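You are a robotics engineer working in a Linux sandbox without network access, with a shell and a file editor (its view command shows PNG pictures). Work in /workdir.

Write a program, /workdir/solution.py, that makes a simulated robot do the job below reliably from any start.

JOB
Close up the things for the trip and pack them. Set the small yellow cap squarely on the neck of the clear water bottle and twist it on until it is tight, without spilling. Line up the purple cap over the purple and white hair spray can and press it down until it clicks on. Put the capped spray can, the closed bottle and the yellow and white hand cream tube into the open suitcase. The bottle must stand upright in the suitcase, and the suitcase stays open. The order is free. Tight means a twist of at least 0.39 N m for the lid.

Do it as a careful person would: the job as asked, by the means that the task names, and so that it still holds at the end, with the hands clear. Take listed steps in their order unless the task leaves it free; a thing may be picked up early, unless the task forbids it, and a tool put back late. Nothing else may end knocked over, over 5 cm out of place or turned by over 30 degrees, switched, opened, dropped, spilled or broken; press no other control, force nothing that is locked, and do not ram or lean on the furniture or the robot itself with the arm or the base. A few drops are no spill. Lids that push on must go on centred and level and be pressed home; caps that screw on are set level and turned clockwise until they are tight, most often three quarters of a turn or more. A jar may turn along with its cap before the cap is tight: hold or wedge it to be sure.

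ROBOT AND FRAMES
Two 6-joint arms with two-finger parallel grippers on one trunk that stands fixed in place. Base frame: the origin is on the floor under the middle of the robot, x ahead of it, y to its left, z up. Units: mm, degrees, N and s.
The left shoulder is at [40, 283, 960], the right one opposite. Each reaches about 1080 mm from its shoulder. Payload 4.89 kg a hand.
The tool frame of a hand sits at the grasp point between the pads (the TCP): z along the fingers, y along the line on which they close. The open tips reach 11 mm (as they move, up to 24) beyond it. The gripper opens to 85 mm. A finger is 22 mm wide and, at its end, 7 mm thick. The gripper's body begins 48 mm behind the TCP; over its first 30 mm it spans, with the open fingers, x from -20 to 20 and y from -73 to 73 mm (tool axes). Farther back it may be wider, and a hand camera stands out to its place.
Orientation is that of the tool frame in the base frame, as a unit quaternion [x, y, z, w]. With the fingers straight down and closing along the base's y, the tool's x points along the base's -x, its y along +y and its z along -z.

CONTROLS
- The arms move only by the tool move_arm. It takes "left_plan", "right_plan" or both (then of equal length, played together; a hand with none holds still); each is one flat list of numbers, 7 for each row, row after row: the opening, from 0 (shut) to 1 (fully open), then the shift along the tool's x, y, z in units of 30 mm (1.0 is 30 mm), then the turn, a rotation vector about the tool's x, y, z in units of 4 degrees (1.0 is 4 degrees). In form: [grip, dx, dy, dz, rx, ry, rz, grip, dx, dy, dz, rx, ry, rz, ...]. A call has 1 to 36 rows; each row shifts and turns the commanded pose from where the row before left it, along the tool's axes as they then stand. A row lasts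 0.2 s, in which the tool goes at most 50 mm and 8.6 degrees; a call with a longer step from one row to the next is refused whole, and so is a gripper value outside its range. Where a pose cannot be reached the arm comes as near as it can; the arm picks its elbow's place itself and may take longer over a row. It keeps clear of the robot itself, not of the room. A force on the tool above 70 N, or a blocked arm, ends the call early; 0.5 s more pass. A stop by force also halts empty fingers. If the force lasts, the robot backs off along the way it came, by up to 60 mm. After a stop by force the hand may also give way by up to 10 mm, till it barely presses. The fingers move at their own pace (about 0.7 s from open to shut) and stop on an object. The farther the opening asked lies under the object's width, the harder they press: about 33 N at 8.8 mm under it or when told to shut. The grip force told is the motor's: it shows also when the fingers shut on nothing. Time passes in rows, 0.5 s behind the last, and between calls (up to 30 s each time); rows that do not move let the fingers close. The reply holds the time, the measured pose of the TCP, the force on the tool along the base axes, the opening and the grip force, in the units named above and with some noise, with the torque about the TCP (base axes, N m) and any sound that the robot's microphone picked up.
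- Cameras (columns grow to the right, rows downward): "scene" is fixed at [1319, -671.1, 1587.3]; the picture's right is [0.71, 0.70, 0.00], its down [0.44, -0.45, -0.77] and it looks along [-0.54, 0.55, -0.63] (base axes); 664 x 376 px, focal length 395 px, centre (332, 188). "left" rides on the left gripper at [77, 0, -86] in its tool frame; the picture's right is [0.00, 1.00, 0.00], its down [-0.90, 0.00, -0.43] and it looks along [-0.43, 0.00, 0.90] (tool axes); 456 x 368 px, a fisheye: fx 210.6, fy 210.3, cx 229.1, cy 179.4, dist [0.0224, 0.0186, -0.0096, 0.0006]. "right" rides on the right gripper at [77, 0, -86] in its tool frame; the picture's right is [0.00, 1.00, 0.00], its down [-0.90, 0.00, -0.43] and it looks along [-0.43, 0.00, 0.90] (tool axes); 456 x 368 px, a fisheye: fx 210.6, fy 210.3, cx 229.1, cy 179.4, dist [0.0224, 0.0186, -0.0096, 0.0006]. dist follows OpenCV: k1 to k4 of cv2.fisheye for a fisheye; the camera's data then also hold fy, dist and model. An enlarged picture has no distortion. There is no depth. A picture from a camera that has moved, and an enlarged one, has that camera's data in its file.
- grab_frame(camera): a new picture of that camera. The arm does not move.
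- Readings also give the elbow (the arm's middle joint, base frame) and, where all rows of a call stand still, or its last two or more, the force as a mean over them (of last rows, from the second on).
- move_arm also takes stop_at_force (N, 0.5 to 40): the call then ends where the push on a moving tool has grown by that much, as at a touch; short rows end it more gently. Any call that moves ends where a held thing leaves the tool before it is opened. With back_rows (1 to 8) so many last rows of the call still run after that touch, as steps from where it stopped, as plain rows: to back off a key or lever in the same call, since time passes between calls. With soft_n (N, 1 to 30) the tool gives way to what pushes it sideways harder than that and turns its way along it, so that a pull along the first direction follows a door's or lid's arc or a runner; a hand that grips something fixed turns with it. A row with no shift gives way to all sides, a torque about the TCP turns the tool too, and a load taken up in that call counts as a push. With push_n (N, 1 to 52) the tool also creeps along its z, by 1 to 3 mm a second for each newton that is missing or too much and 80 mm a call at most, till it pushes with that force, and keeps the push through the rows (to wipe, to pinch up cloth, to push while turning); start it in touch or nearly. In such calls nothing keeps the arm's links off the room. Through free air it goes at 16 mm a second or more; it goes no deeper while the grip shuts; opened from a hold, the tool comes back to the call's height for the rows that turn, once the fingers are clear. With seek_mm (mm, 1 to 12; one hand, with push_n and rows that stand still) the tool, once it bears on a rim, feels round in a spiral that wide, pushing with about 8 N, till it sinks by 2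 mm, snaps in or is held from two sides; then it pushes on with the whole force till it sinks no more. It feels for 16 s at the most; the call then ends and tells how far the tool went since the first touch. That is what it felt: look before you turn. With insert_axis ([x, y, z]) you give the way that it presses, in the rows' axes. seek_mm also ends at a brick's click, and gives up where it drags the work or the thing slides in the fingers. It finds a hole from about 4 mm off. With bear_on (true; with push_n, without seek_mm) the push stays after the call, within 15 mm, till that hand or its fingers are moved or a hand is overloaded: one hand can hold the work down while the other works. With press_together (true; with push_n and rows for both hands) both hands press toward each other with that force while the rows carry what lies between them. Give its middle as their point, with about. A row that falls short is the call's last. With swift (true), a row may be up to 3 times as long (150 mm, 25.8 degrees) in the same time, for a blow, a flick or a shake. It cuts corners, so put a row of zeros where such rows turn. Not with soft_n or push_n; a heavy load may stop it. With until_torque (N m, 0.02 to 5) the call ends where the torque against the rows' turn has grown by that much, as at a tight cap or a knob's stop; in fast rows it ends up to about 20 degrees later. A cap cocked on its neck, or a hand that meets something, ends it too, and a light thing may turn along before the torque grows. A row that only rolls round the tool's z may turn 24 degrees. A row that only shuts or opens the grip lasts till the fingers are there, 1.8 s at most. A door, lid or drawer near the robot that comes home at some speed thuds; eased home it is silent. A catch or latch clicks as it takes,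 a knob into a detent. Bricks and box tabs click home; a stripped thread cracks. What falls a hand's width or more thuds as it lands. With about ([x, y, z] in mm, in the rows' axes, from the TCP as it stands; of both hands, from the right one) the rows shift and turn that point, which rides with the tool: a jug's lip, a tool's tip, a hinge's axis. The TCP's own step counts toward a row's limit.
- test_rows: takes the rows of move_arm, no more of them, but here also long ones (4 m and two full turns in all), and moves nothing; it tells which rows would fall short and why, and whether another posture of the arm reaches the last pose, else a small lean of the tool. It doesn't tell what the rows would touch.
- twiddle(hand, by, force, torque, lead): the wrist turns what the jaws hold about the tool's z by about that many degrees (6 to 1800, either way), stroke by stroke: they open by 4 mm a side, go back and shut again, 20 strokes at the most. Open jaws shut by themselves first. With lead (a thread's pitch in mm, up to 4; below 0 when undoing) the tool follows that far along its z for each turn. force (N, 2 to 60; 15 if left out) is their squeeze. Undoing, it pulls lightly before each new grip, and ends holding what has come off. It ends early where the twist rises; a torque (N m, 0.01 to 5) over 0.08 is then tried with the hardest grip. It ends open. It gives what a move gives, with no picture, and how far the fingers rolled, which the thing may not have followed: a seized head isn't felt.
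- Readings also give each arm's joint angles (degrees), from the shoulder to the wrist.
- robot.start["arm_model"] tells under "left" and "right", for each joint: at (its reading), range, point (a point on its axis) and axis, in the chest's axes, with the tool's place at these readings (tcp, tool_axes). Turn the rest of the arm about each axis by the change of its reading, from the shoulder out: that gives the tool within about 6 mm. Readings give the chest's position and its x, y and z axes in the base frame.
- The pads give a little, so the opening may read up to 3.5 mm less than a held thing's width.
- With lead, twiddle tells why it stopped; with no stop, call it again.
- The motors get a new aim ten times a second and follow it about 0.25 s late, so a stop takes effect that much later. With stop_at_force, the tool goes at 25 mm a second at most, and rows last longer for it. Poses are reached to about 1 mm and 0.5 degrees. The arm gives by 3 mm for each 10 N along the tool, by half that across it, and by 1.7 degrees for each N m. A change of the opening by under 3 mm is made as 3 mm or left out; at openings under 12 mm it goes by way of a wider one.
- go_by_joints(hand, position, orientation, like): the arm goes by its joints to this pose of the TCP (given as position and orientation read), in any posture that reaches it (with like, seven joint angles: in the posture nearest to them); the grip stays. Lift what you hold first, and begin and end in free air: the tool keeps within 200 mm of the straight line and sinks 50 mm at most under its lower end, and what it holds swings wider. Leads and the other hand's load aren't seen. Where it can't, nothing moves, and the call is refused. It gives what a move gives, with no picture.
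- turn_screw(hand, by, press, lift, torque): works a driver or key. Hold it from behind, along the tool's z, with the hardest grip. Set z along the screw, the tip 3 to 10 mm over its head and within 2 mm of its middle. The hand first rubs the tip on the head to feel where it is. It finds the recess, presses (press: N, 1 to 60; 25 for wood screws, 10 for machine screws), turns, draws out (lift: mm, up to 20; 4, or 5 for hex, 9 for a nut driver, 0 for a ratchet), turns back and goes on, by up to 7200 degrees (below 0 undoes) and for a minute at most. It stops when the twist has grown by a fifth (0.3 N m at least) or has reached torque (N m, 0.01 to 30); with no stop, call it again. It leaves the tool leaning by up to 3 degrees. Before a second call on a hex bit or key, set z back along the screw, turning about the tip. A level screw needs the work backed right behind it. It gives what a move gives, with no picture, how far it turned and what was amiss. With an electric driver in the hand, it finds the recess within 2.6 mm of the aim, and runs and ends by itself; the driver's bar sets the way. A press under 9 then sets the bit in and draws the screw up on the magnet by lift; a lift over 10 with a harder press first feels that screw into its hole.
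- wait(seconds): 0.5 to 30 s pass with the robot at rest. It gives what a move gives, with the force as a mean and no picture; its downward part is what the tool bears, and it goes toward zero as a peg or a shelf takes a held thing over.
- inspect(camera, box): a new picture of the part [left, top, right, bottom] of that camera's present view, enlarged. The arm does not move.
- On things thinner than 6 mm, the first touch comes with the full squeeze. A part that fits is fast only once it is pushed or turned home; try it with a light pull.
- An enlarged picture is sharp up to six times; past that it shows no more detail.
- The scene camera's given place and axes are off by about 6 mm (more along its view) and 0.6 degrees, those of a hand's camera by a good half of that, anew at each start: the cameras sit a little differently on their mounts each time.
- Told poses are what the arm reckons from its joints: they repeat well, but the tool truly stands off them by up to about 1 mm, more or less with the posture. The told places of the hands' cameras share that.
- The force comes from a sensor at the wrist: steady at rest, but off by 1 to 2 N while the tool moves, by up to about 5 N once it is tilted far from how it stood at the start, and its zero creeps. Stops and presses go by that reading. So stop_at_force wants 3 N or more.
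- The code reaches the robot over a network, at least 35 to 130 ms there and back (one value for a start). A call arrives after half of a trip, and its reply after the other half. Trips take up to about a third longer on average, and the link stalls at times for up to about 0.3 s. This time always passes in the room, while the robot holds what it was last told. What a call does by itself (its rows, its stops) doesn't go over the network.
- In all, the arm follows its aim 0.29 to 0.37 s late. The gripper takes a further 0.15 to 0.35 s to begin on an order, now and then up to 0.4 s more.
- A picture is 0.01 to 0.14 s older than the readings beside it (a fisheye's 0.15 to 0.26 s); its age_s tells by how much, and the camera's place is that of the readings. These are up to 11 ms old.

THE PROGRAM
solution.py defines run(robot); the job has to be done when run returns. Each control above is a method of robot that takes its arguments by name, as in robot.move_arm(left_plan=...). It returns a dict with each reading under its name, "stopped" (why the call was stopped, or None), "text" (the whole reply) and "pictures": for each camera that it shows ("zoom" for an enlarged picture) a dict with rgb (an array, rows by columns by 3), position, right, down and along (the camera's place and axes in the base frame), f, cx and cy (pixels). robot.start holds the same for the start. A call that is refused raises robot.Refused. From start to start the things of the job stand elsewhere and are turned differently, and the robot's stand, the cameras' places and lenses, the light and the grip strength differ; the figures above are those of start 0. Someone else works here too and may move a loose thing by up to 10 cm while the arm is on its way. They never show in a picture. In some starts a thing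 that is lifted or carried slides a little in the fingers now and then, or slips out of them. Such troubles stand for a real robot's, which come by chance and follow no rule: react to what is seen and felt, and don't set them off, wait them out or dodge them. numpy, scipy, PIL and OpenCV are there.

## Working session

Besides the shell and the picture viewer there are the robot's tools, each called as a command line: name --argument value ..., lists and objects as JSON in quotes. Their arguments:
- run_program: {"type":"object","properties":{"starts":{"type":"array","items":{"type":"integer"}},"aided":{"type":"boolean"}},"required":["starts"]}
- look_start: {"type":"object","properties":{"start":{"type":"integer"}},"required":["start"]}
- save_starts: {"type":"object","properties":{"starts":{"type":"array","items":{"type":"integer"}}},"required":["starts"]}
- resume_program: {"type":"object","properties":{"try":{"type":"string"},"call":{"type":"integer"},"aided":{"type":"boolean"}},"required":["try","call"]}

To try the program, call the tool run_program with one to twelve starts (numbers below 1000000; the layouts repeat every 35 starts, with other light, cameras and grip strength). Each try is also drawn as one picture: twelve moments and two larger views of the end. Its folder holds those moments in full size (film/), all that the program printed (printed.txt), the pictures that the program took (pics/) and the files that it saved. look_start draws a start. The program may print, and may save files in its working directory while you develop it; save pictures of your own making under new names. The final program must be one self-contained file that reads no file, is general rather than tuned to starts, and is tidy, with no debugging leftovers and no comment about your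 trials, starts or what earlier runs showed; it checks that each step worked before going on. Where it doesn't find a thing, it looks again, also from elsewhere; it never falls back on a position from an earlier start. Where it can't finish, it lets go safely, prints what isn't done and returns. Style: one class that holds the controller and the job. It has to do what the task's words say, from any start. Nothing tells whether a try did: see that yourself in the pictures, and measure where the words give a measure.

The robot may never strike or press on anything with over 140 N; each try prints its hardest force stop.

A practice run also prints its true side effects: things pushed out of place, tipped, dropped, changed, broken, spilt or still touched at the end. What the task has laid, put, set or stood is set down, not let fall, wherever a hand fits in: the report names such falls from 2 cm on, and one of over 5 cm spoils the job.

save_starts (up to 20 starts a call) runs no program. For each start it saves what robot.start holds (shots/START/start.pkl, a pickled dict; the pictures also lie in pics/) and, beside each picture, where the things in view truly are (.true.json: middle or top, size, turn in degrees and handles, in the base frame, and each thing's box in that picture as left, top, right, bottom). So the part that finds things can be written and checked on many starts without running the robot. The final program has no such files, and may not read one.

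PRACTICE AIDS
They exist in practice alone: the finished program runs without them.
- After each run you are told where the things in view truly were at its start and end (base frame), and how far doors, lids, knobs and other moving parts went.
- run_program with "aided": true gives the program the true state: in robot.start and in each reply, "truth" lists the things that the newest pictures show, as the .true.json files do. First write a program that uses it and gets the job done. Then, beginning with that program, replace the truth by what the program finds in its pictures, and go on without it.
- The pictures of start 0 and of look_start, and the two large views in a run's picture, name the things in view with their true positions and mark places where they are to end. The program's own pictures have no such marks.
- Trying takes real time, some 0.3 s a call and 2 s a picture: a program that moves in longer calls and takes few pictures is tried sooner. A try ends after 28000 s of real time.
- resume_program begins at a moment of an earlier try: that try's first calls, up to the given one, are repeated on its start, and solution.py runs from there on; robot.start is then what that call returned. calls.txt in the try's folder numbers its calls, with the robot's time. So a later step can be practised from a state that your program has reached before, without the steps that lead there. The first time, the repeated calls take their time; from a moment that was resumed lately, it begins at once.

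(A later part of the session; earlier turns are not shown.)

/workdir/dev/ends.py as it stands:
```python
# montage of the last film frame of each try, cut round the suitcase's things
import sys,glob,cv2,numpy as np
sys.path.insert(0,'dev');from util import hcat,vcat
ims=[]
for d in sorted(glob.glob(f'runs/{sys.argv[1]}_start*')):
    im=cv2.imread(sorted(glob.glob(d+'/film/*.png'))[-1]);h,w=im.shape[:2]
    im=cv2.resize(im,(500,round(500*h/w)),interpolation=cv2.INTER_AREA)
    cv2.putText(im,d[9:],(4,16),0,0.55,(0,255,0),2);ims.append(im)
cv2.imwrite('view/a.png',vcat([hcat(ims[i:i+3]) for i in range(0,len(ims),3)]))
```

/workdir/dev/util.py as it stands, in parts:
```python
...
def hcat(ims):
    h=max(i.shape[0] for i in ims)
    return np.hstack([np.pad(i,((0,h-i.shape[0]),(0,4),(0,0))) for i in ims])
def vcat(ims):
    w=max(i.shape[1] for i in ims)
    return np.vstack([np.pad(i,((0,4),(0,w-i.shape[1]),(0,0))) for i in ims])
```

View /workdir/view/a.png

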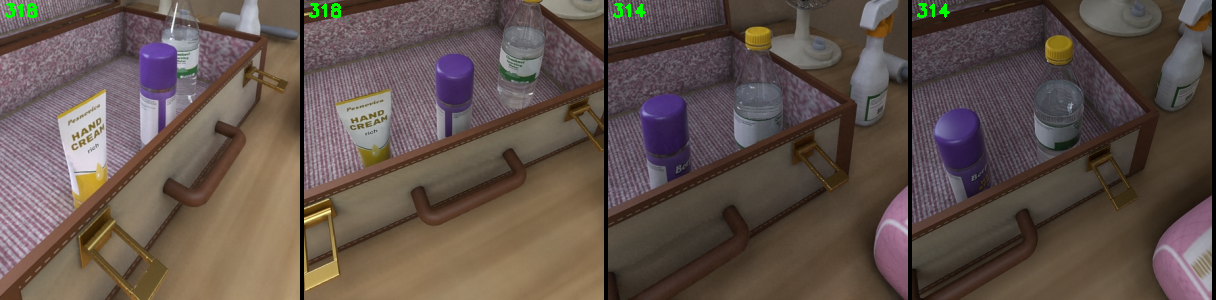

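run_program --starts '[324,325,326,327,328,329,330,331,332,333,334]'

```text
start 324: the program ran to its end; ended at 465 s after 225 calls; force stops 0; side effects: none; picture: runs/040_start324/film.png
truly, at the start (base frame, mm): water bottle middle [748.0, -209.0, 886.0], turned 12.0 degrees; hair spray can middle [949.0, 142.0, 857.0], turned 126.0 degrees; weekend case top [1100.0, -250.0, 786.0], turned 0.0 degrees; hand cream tube middle [782.0, 184.0, 850.0], turned -159.0 degrees
truly, at the end (base frame, mm): water bottle middle [1016.0, -206.0, 892.0], turned 13.0 degrees; hair spray can middle [997.0, -405.0, 863.0], turned 122.0 degrees; weekend case top [1100.0, -250.0, 786.0], turned 0.0 degrees; hand cream tube middle [1008.0, -303.0, 856.0], turned 98.0 degrees
truly, parts that move: hair spray button slides from 0 (shut) to 3 (open) mm: -0 at the start, -0 to -0 on the way, -0 at the end; left hasp turns from 0 (shut) to 100 (open) degrees: 100 at the start, 100 to 100 on the way, 100 at the end; right hasp turns from 0 (shut) to 100 (open) degrees: 100 at the start, 100 to 100 on the way, 100 at the end; iron heat dial turns from 0 (shut) to 270 (open) degrees: 0 at the start, 0 to 0 on the way, 0 at the end; case lid turns from 0 (shut) to 102 (open) degrees: 102 at the start, 102 to 102 on the way, 102 at the end; right table drawer slides from 0 (shut) to 340 (open) mm: -0 at the start, -0 to -0 on the way, -0 at the end; middle table drawer slides from 0 (shut) to 340 (open) mm: 0 at the start, 0 to 0 on the way, 0 at the end; water mister trigger turns from 0 (shut) to 20 (open) degrees: -0 at the start, -0 to -0 on the way, -0 at the end
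next: pack the tube
next: move the can to a better place
next: put the cap on the can
next: pack the can
next: move the lid to a better place
next: screw the lid on the bottle
the lid is tight with a twist of 0.57 N m
next: pack the bottle
the job is done

start 325: the program ran to its end; ended at 467 s after 211 calls; force stops 0; side effects: none; picture: runs/040_start325/film.png
truly, at the start (base frame, mm): water bottle middle [700.0, -160.0, 886.0], turned 157.0 degrees; hair spray can middle [793.0, 238.0, 857.0], turned -28.0 degrees; weekend case top [1050.0, -250.0, 786.0], turned 0.0 degrees; hand cream tube middle [855.0, 144.0, 850.0], turned 79.0 degrees; hair spray button middle [793.0, 238.0, 931.0], slid to -0.0 (shut 0.0, open 3.0); lid middle [690.0, -280.0, 786.0], turned 0.0 degrees; left hasp middle [844.0, -90.0, 873.0], turned to 100.0 degrees (shut 0.0, open 100.0); lid middle [710.0, -20.0, 801.0], turned 0.0 degrees; right hasp middle [844.0, -410.0, 873.0], turned to 100.0 degrees (shut 0.0, open 100.0)
truly, at the end (base frame, mm): water bottle middle [972.0, -395.0, 892.0], turned 145.0 degrees; hair spray can middle [1005.0, -238.0, 863.0], turned 16.0 degrees; weekend case top [1050.0, -250.0, 786.0], turned 0.0 degrees; hand cream tube middle [963.0, -143.0, 856.0], turned 102.0 degrees
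truly, parts that move: hair spray button slides from 0 (shut) to 3 (open) mm: -0 at the start, -0 to -0 on the way, -0 at the end; left hasp turns from 0 (shut) to 100 (open) degrees: 100 at the start, 100 to 100 on the way, 100 at the end; right hasp turns from 0 (shut) to 100 (open) degrees: 100 at the start, 100 to 100 on the way, 100 at the end; iron heat dial turns from 0 (shut) to 270 (open) degrees: 0 at the start, 0 to 0 on the way, 0 at the end; middle table drawer slides from 0 (shut) to 340 (open) mm: 0 at the start, 0 to 0 on the way, 0 at the end; case lid turns from 0 (shut) to 102 (open) degrees: 102 at the start, 102 to 102 on the way, 102 at the end; right table drawer slides from 0 (shut) to 340 (open) mm: -0 at the start, -0 to -0 on the way, -0 at the end; water mister trigger turns from 0 (shut) to 20 (open) degrees: -0 at the start, -0 to -0 on the way, -0 at the end
next: put the cap on the can
next: pack the can
next: pack the tube
could not pack the tube: the right arm stopped: stopped in row 7 (right hand): the held thing left the tool; the commanded pose is now the measured one
next: screw the lid on the bottle
the lid is tight with a twist of 0.62 N m
next: pack the bottle
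next: pack the tube
the job is done

start 326: the program ran to its end; ended at 384 s after 178 calls; force stops 0; side effects: none; picture: runs/040_start326/film.png
truly, at the start (base frame, mm): water bottle middle [717.0, -368.0, 886.0], turned -30.0 degrees; hair spray can middle [854.0, 124.0, 857.0], turned 108.0 degrees; weekend case top [1000.0, -250.0, 786.0], turned 0.0 degrees; hand cream tube middle [771.0, 235.0, 850.0], turned -1.0 degrees; lid middle [640.0, -280.0, 786.0], turned 0.0 degrees; right hasp middle [794.0, -410.0, 873.0], turned to 100.0 degrees (shut 0.0, open 100.0); wash bag middle [700.0, -530.0, 822.0]; left hasp middle [794.0, -90.0, 873.0], turned to 100.0 degrees (shut 0.0, open 100.0); hair spray button middle [854.0, 124.0, 931.0], slid to -0.0 (shut 0.0, open 3.0); lid middle [660.0, -20.0, 801.0], turned 0.0 degrees
truly, at the end (base frame, mm): water bottle middle [924.0, -399.0, 892.0], turned -19.0 degrees; hair spray can middle [983.0, -239.0, 863.0], turned 156.0 degrees; hand cream tube middle [919.0, -95.0, 856.0], turned -69.0 degrees; wash bag middle [700.0, -530.0, 822.0]; right hasp middle [794.0, -410.0, 873.0], turned to 100.0 degrees (shut 0.0, open 100.0)
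truly, parts that move: right hasp turns from 0 (shut) to 100 (open) degrees: 100 at the start, 100 to 100 on the way, 100 at the end; left hasp turns from 0 (shut) to 100 (open) degrees: 100 at the start, 100 to 100 on the way, 100 at the end; hair spray button slides from 0 (shut) to 3 (open) mm: -0 at the start, -0 to -0 on the way, -0 at the end; iron heat dial turns from 0 (shut) to 270 (open) degrees: 0 at the start, 0 to 0 on the way, 0 at the end; case lid turns from 0 (shut) to 102 (open) degrees: 102 at the start, 102 to 102 on the way, 102 at the end; right table drawer slides from 0 (shut) to 340 (open) mm: -0 at the start, -0 to -0 on the way, -0 at the end; water mister trigger turns from 0 (shut) to 20 (open) degrees: -0 at the start, -0 to -0 on the way, -0 at the end; desk fan vanes turns from 0 (shut) to 180 (open) degrees: 0 at the start, 0 to 0 on the way, 0 at the end
next: pack the tube
next: put the cap on the can
next: pack the can
next: screw the lid on the bottle
the lid is tight with a twist of 0.54 N m
next: pack the bottle
the job is done

start 327: the program ran to its end; ended at 584 s after 263 calls; force stops 0; side effects: none; picture: runs/040_start327/film.png
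truly, at the start (base frame, mm): water bottle middle [719.0, -260.0, 886.0], turned -90.0 degrees; hair spray can middle [763.0, 331.0, 857.0], turned -178.0 degrees; weekend case top [1000.0, -200.0, 786.0], turned 0.0 degrees; hand cream tube middle [693.0, 249.0, 850.0], turned -4.0 degrees; lid middle [640.0, -230.0, 786.0], turned 0.0 degrees; left hasp middle [794.0, -40.0, 873.0], turned to 100.0 degrees (shut 0.0, open 100.0); right hasp middle [794.0, -360.0, 873.0], turned to 100.0 degrees (shut 0.0, open 100.0); lid middle [660.0, 30.0, 801.0], turned 0.0 degrees
truly, at the end (base frame, mm): water bottle middle [1027.0, -345.0, 892.0], turned -78.0 degrees; hair spray can middle [933.0, -202.0, 863.0], turned -31.0 degrees; hand cream tube middle [982.0, -152.0, 856.0], turned -20.0 degrees; wash bag middle [700.0, -480.0, 822.0]; right hasp middle [794.0, -360.0, 873.0], turned to 100.0 degrees (shut 0.0, open 100.0)
truly, parts that move: left hasp turns from 0 (shut) to 100 (open) degrees: 100 at the start, 100 to 100 on the way, 100 at the end; right hasp turns from 0 (shut) to 100 (open) degrees: 100 at the start, 100 to 100 on the way, 100 at the end; hair spray button slides from 0 (shut) to 3 (open) mm: -0 at the start, -0 to -0 on the way, -0 at the end; right table drawer slides from 0 (shut) to 340 (open) mm: -0 at the start, -0 to -0 on the way, -0 at the end; iron heat dial turns from 0 (shut) to 270 (open) degrees: 0 at the start, 0 to 0 on the way, 0 at the end; middle table drawer slides from 0 (shut) to 340 (open) mm: 0 at the start, 0 to 0 on the way, 0 at the end; case lid turns from 0 (shut) to 102 (open) degrees: 102 at the start, 102 to 102 on the way, 102 at the end; water mister trigger turns from 0 (shut) to 20 (open) degrees: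 -0 at the start, -0 to -0 on the way, -0 at the end
next: pack the tube
next: put the cap on the can
next: pack the can
could not pack the can: the right arm stopped: stopped in row 11 (right hand): the held thing left the tool; the commanded pose is now the measured one
next: move the can to a better place
next: pack the can
next: move the lid to a better place
next: screw the lid on the bottle
the lid is tight with a twist of 0.55 N m
next: pack the bottle
the job is done

start 328: the program ran to its end; ended at 385 s after 180 calls; force stops 0; side effects: none; picture: runs/040_start328/film.png
truly, at the start (base frame, mm): water bottle middle [660.0, -198.0, 886.0], turned 82.0 degrees; hair spray can middle [818.0, 207.0, 857.0], turned -67.0 degrees; weekend case top [1050.0, -250.0, 786.0], turned 0.0 degrees; hand cream tube middle [820.0, 55.0, 850.0], turned -1.0 degrees; hair spray button middle [818.0, 207.0, 931.0], slid to -0.0 (shut 0.0, open 3.0); lid middle [690.0, -280.0, 786.0], turned 0.0 degrees; lid middle [710.0, -20.0, 801.0], turned 0.0 degrees; right hasp middle [844.0, -410.0, 873.0], turned to 100.0 degrees (shut 0.0, open 100.0)
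truly, at the end (base frame, mm): water bottle middle [1045.0, -395.0, 892.0], turned 71.0 degrees; hair spray can middle [1008.0, -246.0, 863.0], turned -25.0 degrees; weekend case top [1050.0, -250.0, 786.0], turned 0.0 degrees; hand cream tube middle [959.0, -159.0, 856.0], turned -97.0 degrees
truly, parts that move: hair spray button slides from 0 (shut) to 3 (open) mm: -0 at the start, -0 to -0 on the way, -0 at the end; right hasp turns from 0 (shut) to 100 (open) degrees: 100 at the start, 100 to 100 on the way, 100 at the end; left hasp turns from 0 (shut) to 100 (open) degrees: 100 at the start, 100 to 100 on the way, 100 at the end; right table drawer slides from 0 (shut) to 340 (open) mm: -0 at the start, -0 to -0 on the way, -0 at the end; iron heat dial turns from 0 (shut) to 270 (open) degrees: 0 at the start, 0 to 0 on the way, 0 at the end; case lid turns from 0 (shut) to 102 (open) degrees: 102 at the start, 102 to 102 on the way, 102 at the end; middle table drawer slides from 0 (shut) to 340 (open) mm: 0 at the start, 0 to 0 on the way, 0 at the end; water mister trigger turns from 0 (shut) to 20 (open) degrees: -0 at the start, -0 to -0 on the way, -0 at the end
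next: pack the tube
next: put the cap on the can
next: pack the can
next: screw the lid on the bottle
the lid is tight with a twist of 0.56 N m
next: pack the bottle
the job is done

start 329: the program ran to its end; ended at 428 s after 199 calls; force stops 0; side effects: none; picture: runs/040_start329/film.png
truly, at the start (base frame, mm): water bottle middle [773.0, -136.0, 886.0], turned 59.0 degrees; hair spray can middle [842.0, 148.0, 857.0], turned -35.0 degrees; weekend case top [1050.0, -200.0, 786.0], turned 0.0 degrees; hand cream tube middle [734.0, 447.0, 850.0], turned -37.0 degrees; lid middle [690.0, -230.0, 786.0], turned 0.0 degrees; right hasp middle [844.0, -360.0, 873.0], turned to 100.0 degrees (shut 0.0, open 100.0); hair spray button middle [842.0, 148.0, 931.0], slid to -0.0 (shut 0.0, open 3.0); wash bag middle [750.0, -480.0, 822.0]
truly, at the end (base frame, mm): water bottle middle [1048.0, -350.0, 892.0], turned 38.0 degrees; hair spray can middle [995.0, -194.0, 863.0], turned 22.0 degrees; weekend case top [1050.0, -200.0, 786.0], turned 0.0 degrees; hand cream tube middle [966.0, -41.0, 856.0], turned -120.0 degrees
truly, parts that move: right hasp turns from 0 (shut) to 100 (open) degrees: 100 at the start, 100 to 100 on the way, 100 at the end; hair spray button slides from 0 (shut) to 3 (open) mm: -0 at the start, -0 to -0 on the way, -0 at the end; left hasp turns from 0 (shut) to 100 (open) degrees: 100 at the start, 100 to 100 on the way, 100 at the end; iron heat dial turns from 0 (shut) to 270 (open) degrees: 0 at the start, 0 to 0 on the way, 0 at the end; case lid turns from 0 (shut) to 102 (open) degrees: 102 at the start, 102 to 102 on the way, 102 at the end; right table drawer slides from 0 (shut) to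 340 (open) mm: -0 at the start, -0 to -0 on the way, -0 at the end; water mister trigger turns from 0 (shut) to 20 (open) degrees: -0 at the start, -0 to -0 on the way, -0 at the end; desk fan vanes turns from 0 (shut) to 180 (open) degrees: 0 at the start, 0 to 0 on the way, 0 at the end
next: pack the tube
next: put the cap on the can
next: pack the can
next: move the bottle to a better place
next: screw the lid on the bottle
the lid is tight with a twist of 0.56 N m
next: pack the bottle
the job is done

start 330: the program ran to its end; ended at 403 s after 180 calls; force stops 0; side effects: none; picture: runs/040_start330/film.png
truly, at the start (base frame, mm): water bottle middle [651.0, -158.0, 886.0], turned -88.0 degrees; hair spray can middle [821.0, 131.0, 857.0], turned 118.0 degrees; weekend case top [1000.0, -250.0, 786.0], turned 0.0 degrees; hand cream tube middle [706.0, 282.0, 850.0], turned 44.0 degrees; hair spray button middle [821.0, 131.0, 931.0], slid to -0.0 (shut 0.0, open 3.0); lid middle [640.0, -280.0, 786.0], turned 0.0 degrees; right hasp middle [794.0, -410.0, 873.0], turned to 100.0 degrees (shut 0.0, open 100.0); lid middle [660.0, -20.0, 801.0], turned 0.0 degrees; left hasp middle [794.0, -90.0, 873.0], turned to 100.0 degrees (shut 0.0, open 100.0); wash bag middle [700.0, -530.0, 822.0]
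truly, at the end (base frame, mm): water bottle middle [1042.0, -404.0, 892.0], turned -100.0 degrees; hair spray can middle [996.0, -241.0, 863.0], turned 175.0 degrees; weekend case top [1000.0, -250.0, 786.0], turned 0.0 degrees; hand cream tube middle [910.0, -97.0, 856.0], turned 65.0 degrees; wash bag middle [700.0, -530.0, 822.0]; right hasp middle [794.0, -410.0, 873.0], turned to 100.0 degrees (shut 0.0, open 100.0)
truly, parts that move: hair spray button slides from 0 (shut) to 3 (open) mm: -0 at the start, -0 to -0 on the way, -0 at the end; right hasp turns from 0 (shut) to 100 (open) degrees: 100 at the start, 100 to 100 on the way, 100 at the end; left hasp turns from 0 (shut) to 100 (open) degrees: 100 at the start, 100 to 100 on the way, 100 at the end; right table drawer slides from 0 (shut) to 340 (open) mm: -0 at the start, -0 to -0 on the way, -0 at the end; middle table drawer slides from 0 (shut) to 340 (open) mm: 0 at the start, 0 to 0 on the way, 0 at the end; iron heat dial turns from 0 (shut) to 270 (open) degrees: 0 at the start, 0 to 0 on the way, 0 at the end; case lid turns from 0 (shut) to 102 (open) degrees: 102 at the start, 102 to 102 on the way, 102 at the end; water mister trigger turns from 0 (shut) to 20 (open) degrees: -0 at the start, -0 to -0 on the way, -0 at the end
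next: pack the tube
next: put the cap on the can
next: pack the can
next: screw the lid on the bottle
the lid is tight with a twist of 0.56 N m
next: pack the bottle
the job is done

start 331: the program ran to its end; ended at 441 s after 201 calls; force stops 0; side effects: none; picture: runs/040_start331/film.png
truly, at the start (base frame, mm): water bottle middle [706.0, -143.0, 886.0], turned 47.0 degrees; hair spray can middle [591.0, 79.0, 857.0], turned 42.0 degrees; weekend case top [1000.0, -250.0, 786.0], turned 0.0 degrees; hand cream tube middle [654.0, 325.0, 850.0], turned -30.0 degrees; hair spray button middle [591.0, 79.0, 931.0], slid to -0.0 (shut 0.0, open 3.0); lid middle [660.0, -20.0, 801.0], turned 0.0 degrees; lid middle [640.0, -280.0, 786.0], turned 0.0 degrees
truly, at the end (base frame, mm): water bottle middle [1049.0, -398.0, 892.0], turned 23.0 degrees; hair spray can middle [994.0, -241.0, 863.0], turned 61.0 degrees; weekend case top [1000.0, -250.0, 786.0], turned 0.0 degrees; hand cream tube middle [972.0, -94.0, 856.0], turned -41.0 degrees; wash bag middle [700.0, -530.0, 822.0]; right hasp middle [794.0, -410.0, 873.0], turned to 100.0 degrees (shut 0.0, open 100.0)
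truly, parts that move: hair spray button slides from 0 (shut) to 3 (open) mm: -0 at the start, -0 to -0 on the way, -0 at the end; right hasp turns from 0 (shut) to 100 (open) degrees: 100 at the start, 100 to 100 on the way, 100 at the end; left hasp turns from 0 (shut) to 100 (open) degrees: 100 at the start, 100 to 100 on the way, 100 at the end; iron heat dial turns from 0 (shut) to 270 (open) degrees: 0 at the start, 0 to 0 on the way, 0 at the end; case lid turns from 0 (shut) to 102 (open) degrees: 102 at the start, 102 to 102 on the way, 102 at the end; right table drawer slides from 0 (shut) to 340 (open) mm: -0 at the start, -0 to -0 on the way, -0 at the end; water mister trigger turns from 0 (shut) to 20 (open) degrees: -0 at the start, -0 to -0 on the way, -0 at the end; desk fan vanes turns from 0 (shut) to 180 (open) degrees: 0 at the start, 0 to 0 on the way, 0 at the end
next: pack the tube
next: put the cap on the can
next: pack the can
next: move the bottle to a better place
next: screw the lid on the bottle
the lid is tight with a twist of 0.57 N m
next: pack the bottle
the job is done

start 332: the program ran to its end; ended at 538 s after 250 calls; force stops 0; side effects: none; picture: runs/040_start332/film.png
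truly, at the start (base frame, mm): water bottle middle [635.0, -54.0, 886.0], turned 8.0 degrees; hair spray can middle [652.0, 154.0, 857.0], turned -86.0 degrees; weekend case top [1035.0, -261.0, 786.0], turned -3.0 degrees; hand cream tube middle [640.0, 299.0, 850.0], turned -19.0 degrees; hair spray button middle [652.0, 154.0, 931.0], slid to -0.0 (shut 0.0, open 3.0); lid middle [690.0, -280.0, 786.0], turned 0.0 degrees; right hasp middle [820.0, -408.0, 873.0], turned to 100.0 degrees (shut 0.0, open 100.0); left hasp middle [839.0, -89.0, 873.0], turned to 100.0 degrees (shut 0.0, open 100.0); wash bag middle [750.0, -530.0, 822.0]; lid middle [710.0, -20.0, 801.0], turned 0.0 degrees
truly, at the end (base frame, mm): water bottle middle [1023.0, -412.0, 892.0], turned -29.0 degrees; hair spray can middle [989.0, -205.0, 863.0], turned -175.0 degrees; weekend case top [1035.0, -261.0, 786.0], turned -3.0 degrees; hand cream tube middle [964.0, -141.0, 856.0], turned -78.0 degrees
truly, parts that move: hair spray button slides from 0 (shut) to 3 (open) mm: -0 at the start, -0 to -0 on the way, -0 at the end; right hasp turns from 0 (shut) to 100 (open) degrees: 100 at the start, 100 to 100 on the way, 100 at the end; left hasp turns from 0 (shut) to 100 (open) degrees: 100 at the start, 100 to 100 on the way, 100 at the end; case lid turns from 0 (shut) to 102 (open) degrees: 102 at the start, 102 to 102 on the way, 102 at the end; iron heat dial turns from 0 (shut) to 270 (open) degrees: 0 at the start, 0 to 0 on the way, 0 at the end; right table drawer slides from 0 (shut) to 340 (open) mm: -0 at the start, -0 to -0 on the way, -0 at the end; water mister trigger turns from 0 (shut) to 20 (open) degrees: -0 at the start, -0 to -0 on the way, -0 at the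 end; desk fan vanes turns from 0 (shut) to 180 (open) degrees: 0 at the start, 0 to 0 on the way, 0 at the end
next: pack the tube
next: move the cap to a better place
next: put the cap on the can
next: pack the can
could not pack the can: the right arm stopped: stopped in row 10 (right hand): the held thing left the tool; the commanded pose is now the measured one
next: screw the lid on the bottle
the lid is tight with a twist of 0.57 N m
next: pack the bottle
next: pack the can
the job is done

start 333: the program ran to its end; ended at 428 s after 199 calls; force stops 0; side effects: none; picture: runs/040_start333/film.png
truly, at the start (base frame, mm): water bottle middle [703.0, -317.0, 886.0], turned 156.0 degrees; hair spray can middle [758.0, 353.0, 857.0], turned -80.0 degrees; weekend case top [1024.0, -178.0, 786.0], turned 2.0 degrees; hand cream tube middle [815.0, 158.0, 850.0], turned 29.0 degrees; hair spray button middle [758.0, 353.0, 931.0], slid to -0.0 (shut 0.0, open 3.0); lid middle [690.0, -230.0, 786.0], turned 0.0 degrees; lid middle [710.0, 30.0, 801.0], turned 0.0 degrees; right hasp middle [823.0, -344.0, 873.0], turned to 100.0 degrees (shut 0.0, open 100.0); left hasp middle [814.0, -24.0, 873.0], turned to 100.0 degrees (shut 0.0, open 100.0)
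truly, at the end (base frame, mm): water bottle middle [1001.0, -325.0, 892.0], turned 158.0 degrees; hair spray can middle [1018.0, -165.0, 863.0], turned -55.0 degrees; weekend case top [1024.0, -178.0, 786.0], turned 2.0 degrees; hand cream tube middle [984.0, -61.0, 856.0], turned 37.0 degrees
truly, parts that move: hair spray button slides from 0 (shut) to 3 (open) mm: -0 at the start, -0 to -0 on the way, -0 at the end; right hasp turns from 0 (shut) to 100 (open) degrees: 100 at the start, 100 to 100 on the way, 100 at the end; left hasp turns from 0 (shut) to 100 (open) degrees: 100 at the start, 100 to 100 on the way, 100 at the end; iron heat dial turns from 0 (shut) to 270 (open) degrees: 0 at the start, 0 to 0 on the way, 0 at the end; case lid turns from 0 (shut) to 102 (open) degrees: 102 at the start, 102 to 102 on the way, 102 at the end; middle table drawer slides from 0 (shut) to 340 (open) mm: 0 at the start, 0 to 0 on the way, 0 at the end; right table drawer slides from 0 (shut) to 340 (open) mm: -0 at the start, -0 to -0 on the way, -0 at the end; water mister trigger turns from 0 (shut) to 20 (open) degrees: -0 at the start, -0 to -0 on the way, -0 at the end
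next: pack the tube
next: put the cap on the can
next: pack the can
next: move the lid to a better place
next: screw the lid on the bottle
the lid is tight with a twist of 0.54 N m
next: pack the bottle
the job is done

start 334: the program ran to its end; ended at 431 s after 200 calls; force stops 0; side effects: none; picture: runs/040_start334/film.png
truly, at the start (base frame, mm): water bottle middle [688.0, -235.0, 886.0], turned -105.0 degrees; hair spray can middle [907.0, 101.0, 857.0], turned 27.0 degrees; weekend case top [1050.0, -300.0, 786.0], turned 0.0 degrees; hand cream tube middle [644.0, 17.0, 850.0], turned -88.0 degrees; hair spray button middle [907.0, 101.0, 931.0], slid to -0.0 (shut 0.0, open 3.0)
truly, at the end (base frame, mm): water bottle middle [970.0, -445.0, 892.0], turned -119.0 degrees; hair spray can middle [1015.0, -292.0, 863.0], turned 80.0 degrees; weekend case top [1050.0, -300.0, 786.0], turned 0.0 degrees; hand cream tube middle [1017.0, -183.0, 856.0], turned -30.0 degrees
truly, parts that move: hair spray button slides from 0 (shut) to 3 (open) mm: -0 at the start, -0 to -0 on the way, -0 at the end; left hasp turns from 0 (shut) to 100 (open) degrees: 100 at the start, 100 to 100 on the way, 100 at the end; right hasp turns from 0 (shut) to 100 (open) degrees: 100 at the start, 100 to 100 on the way, 100 at the end; iron heat dial turns from 0 (shut) to 270 (open) degrees: 0 at the start, 0 to 0 on the way, 0 at the end; case lid turns from 0 (shut) to 102 (open) degrees: 102 at the start, 102 to 102 on the way, 102 at the end; right table drawer slides from 0 (shut) to 340 (open) mm: -0 at the start, -0 to -0 on the way, -0 at the end; middle table drawer slides from 0 (shut) to 340 (open) mm: 0 at the start,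 0 to 0 on the way, 0 at the end; water mister trigger turns from 0 (shut) to 20 (open) degrees: -0 at the start, -0 to -0 on the way, -0 at the end
next: pack the tube
next: move the can to a better place
next: put the cap on the can
next: pack the can
next: screw the lid on the bottle
the lid is tight with a twist of 0.54 N m
next: pack the bottle
the job is done
```

```bash
cd /workdir; cmp solution.py runs/040_start334/solution.py && echo same; python3 dev/ends.py 040; python3 - <<'E'
import sys,glob,cv2
sys.path.insert(0,'dev');from util import hcat,vcat
a=cv2.imread('view/a.png');a=cv2.resize(a,None,fx=.85,fy=.85,interpolation=cv2.INTER_AREA)
ims=[]
for n in(327,332):
    for f in sorted(glob.glob(f'runs/040_start{n}/pics/*zoom*.png'))[-2:]:
        im=cv2.resize(cv2.imread(f)[::-1,::-1].copy(),(310,310),interpolation=cv2.INTER_AREA);cv2.putText(im,str(n),(4,16),0,0.55,(0,255,0),2);ims.append(im)
cv2.imwrite('view/a.png',vcat([a,hcat(ims)]))
E
```

```text
same
```

View /workdir/view/a.png

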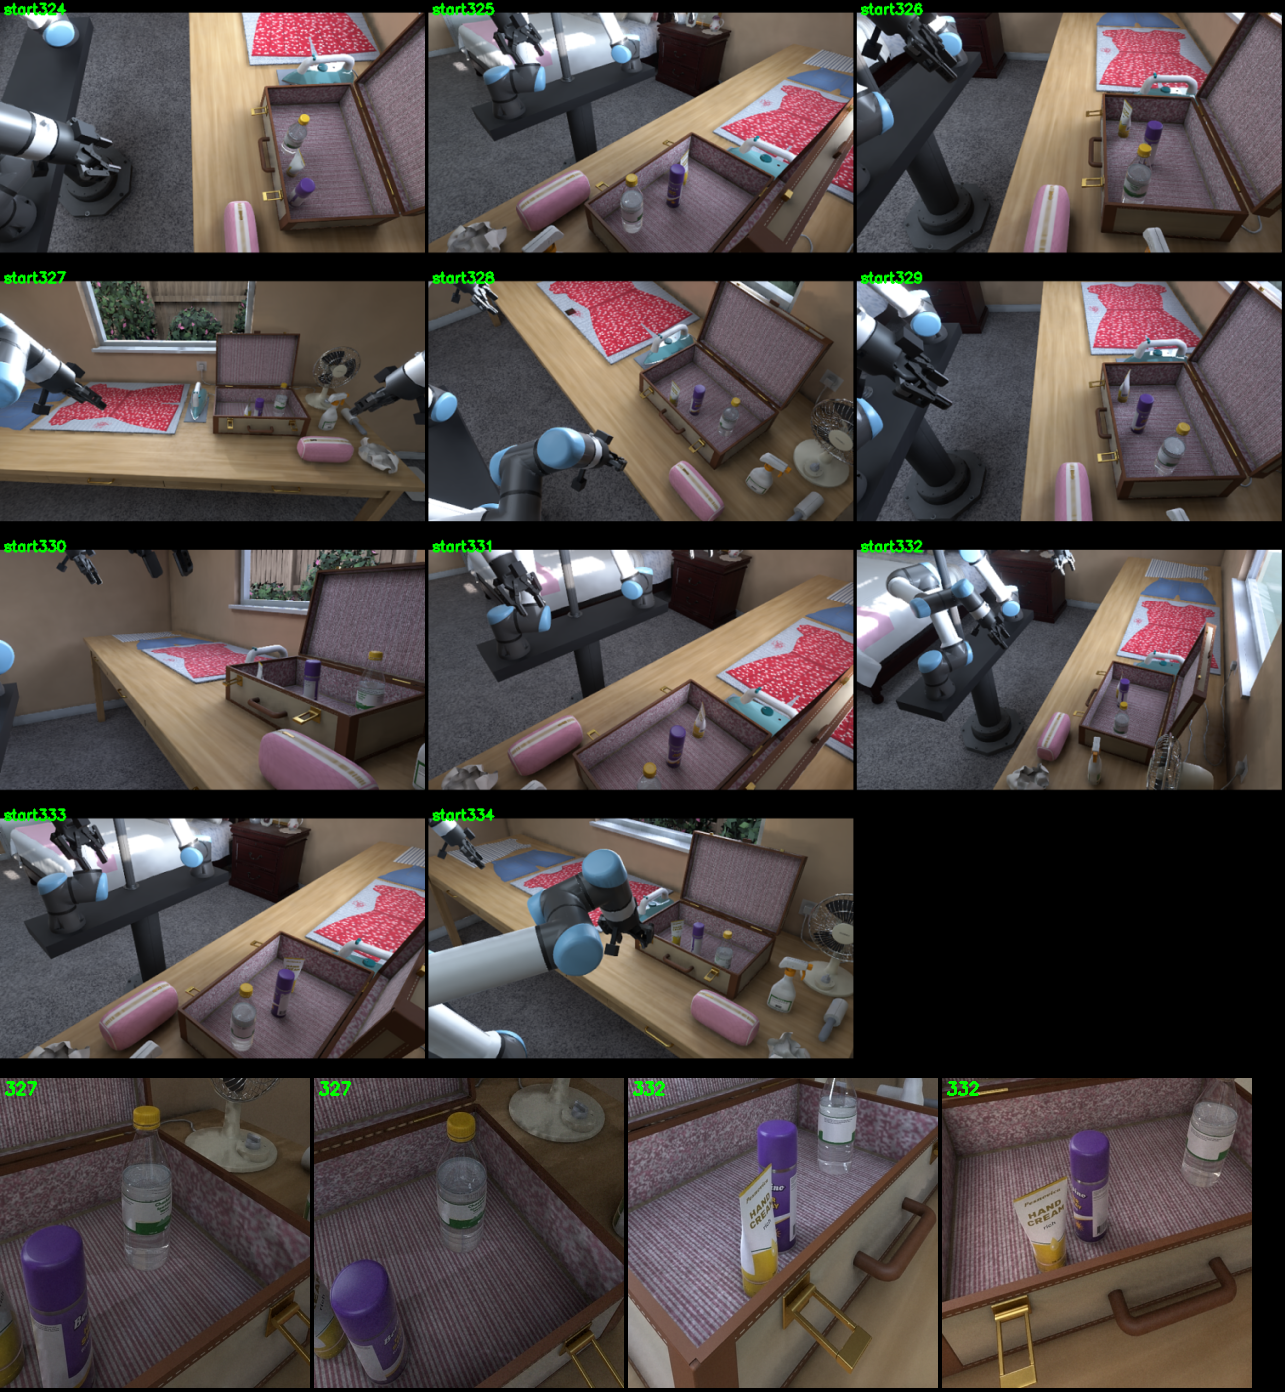

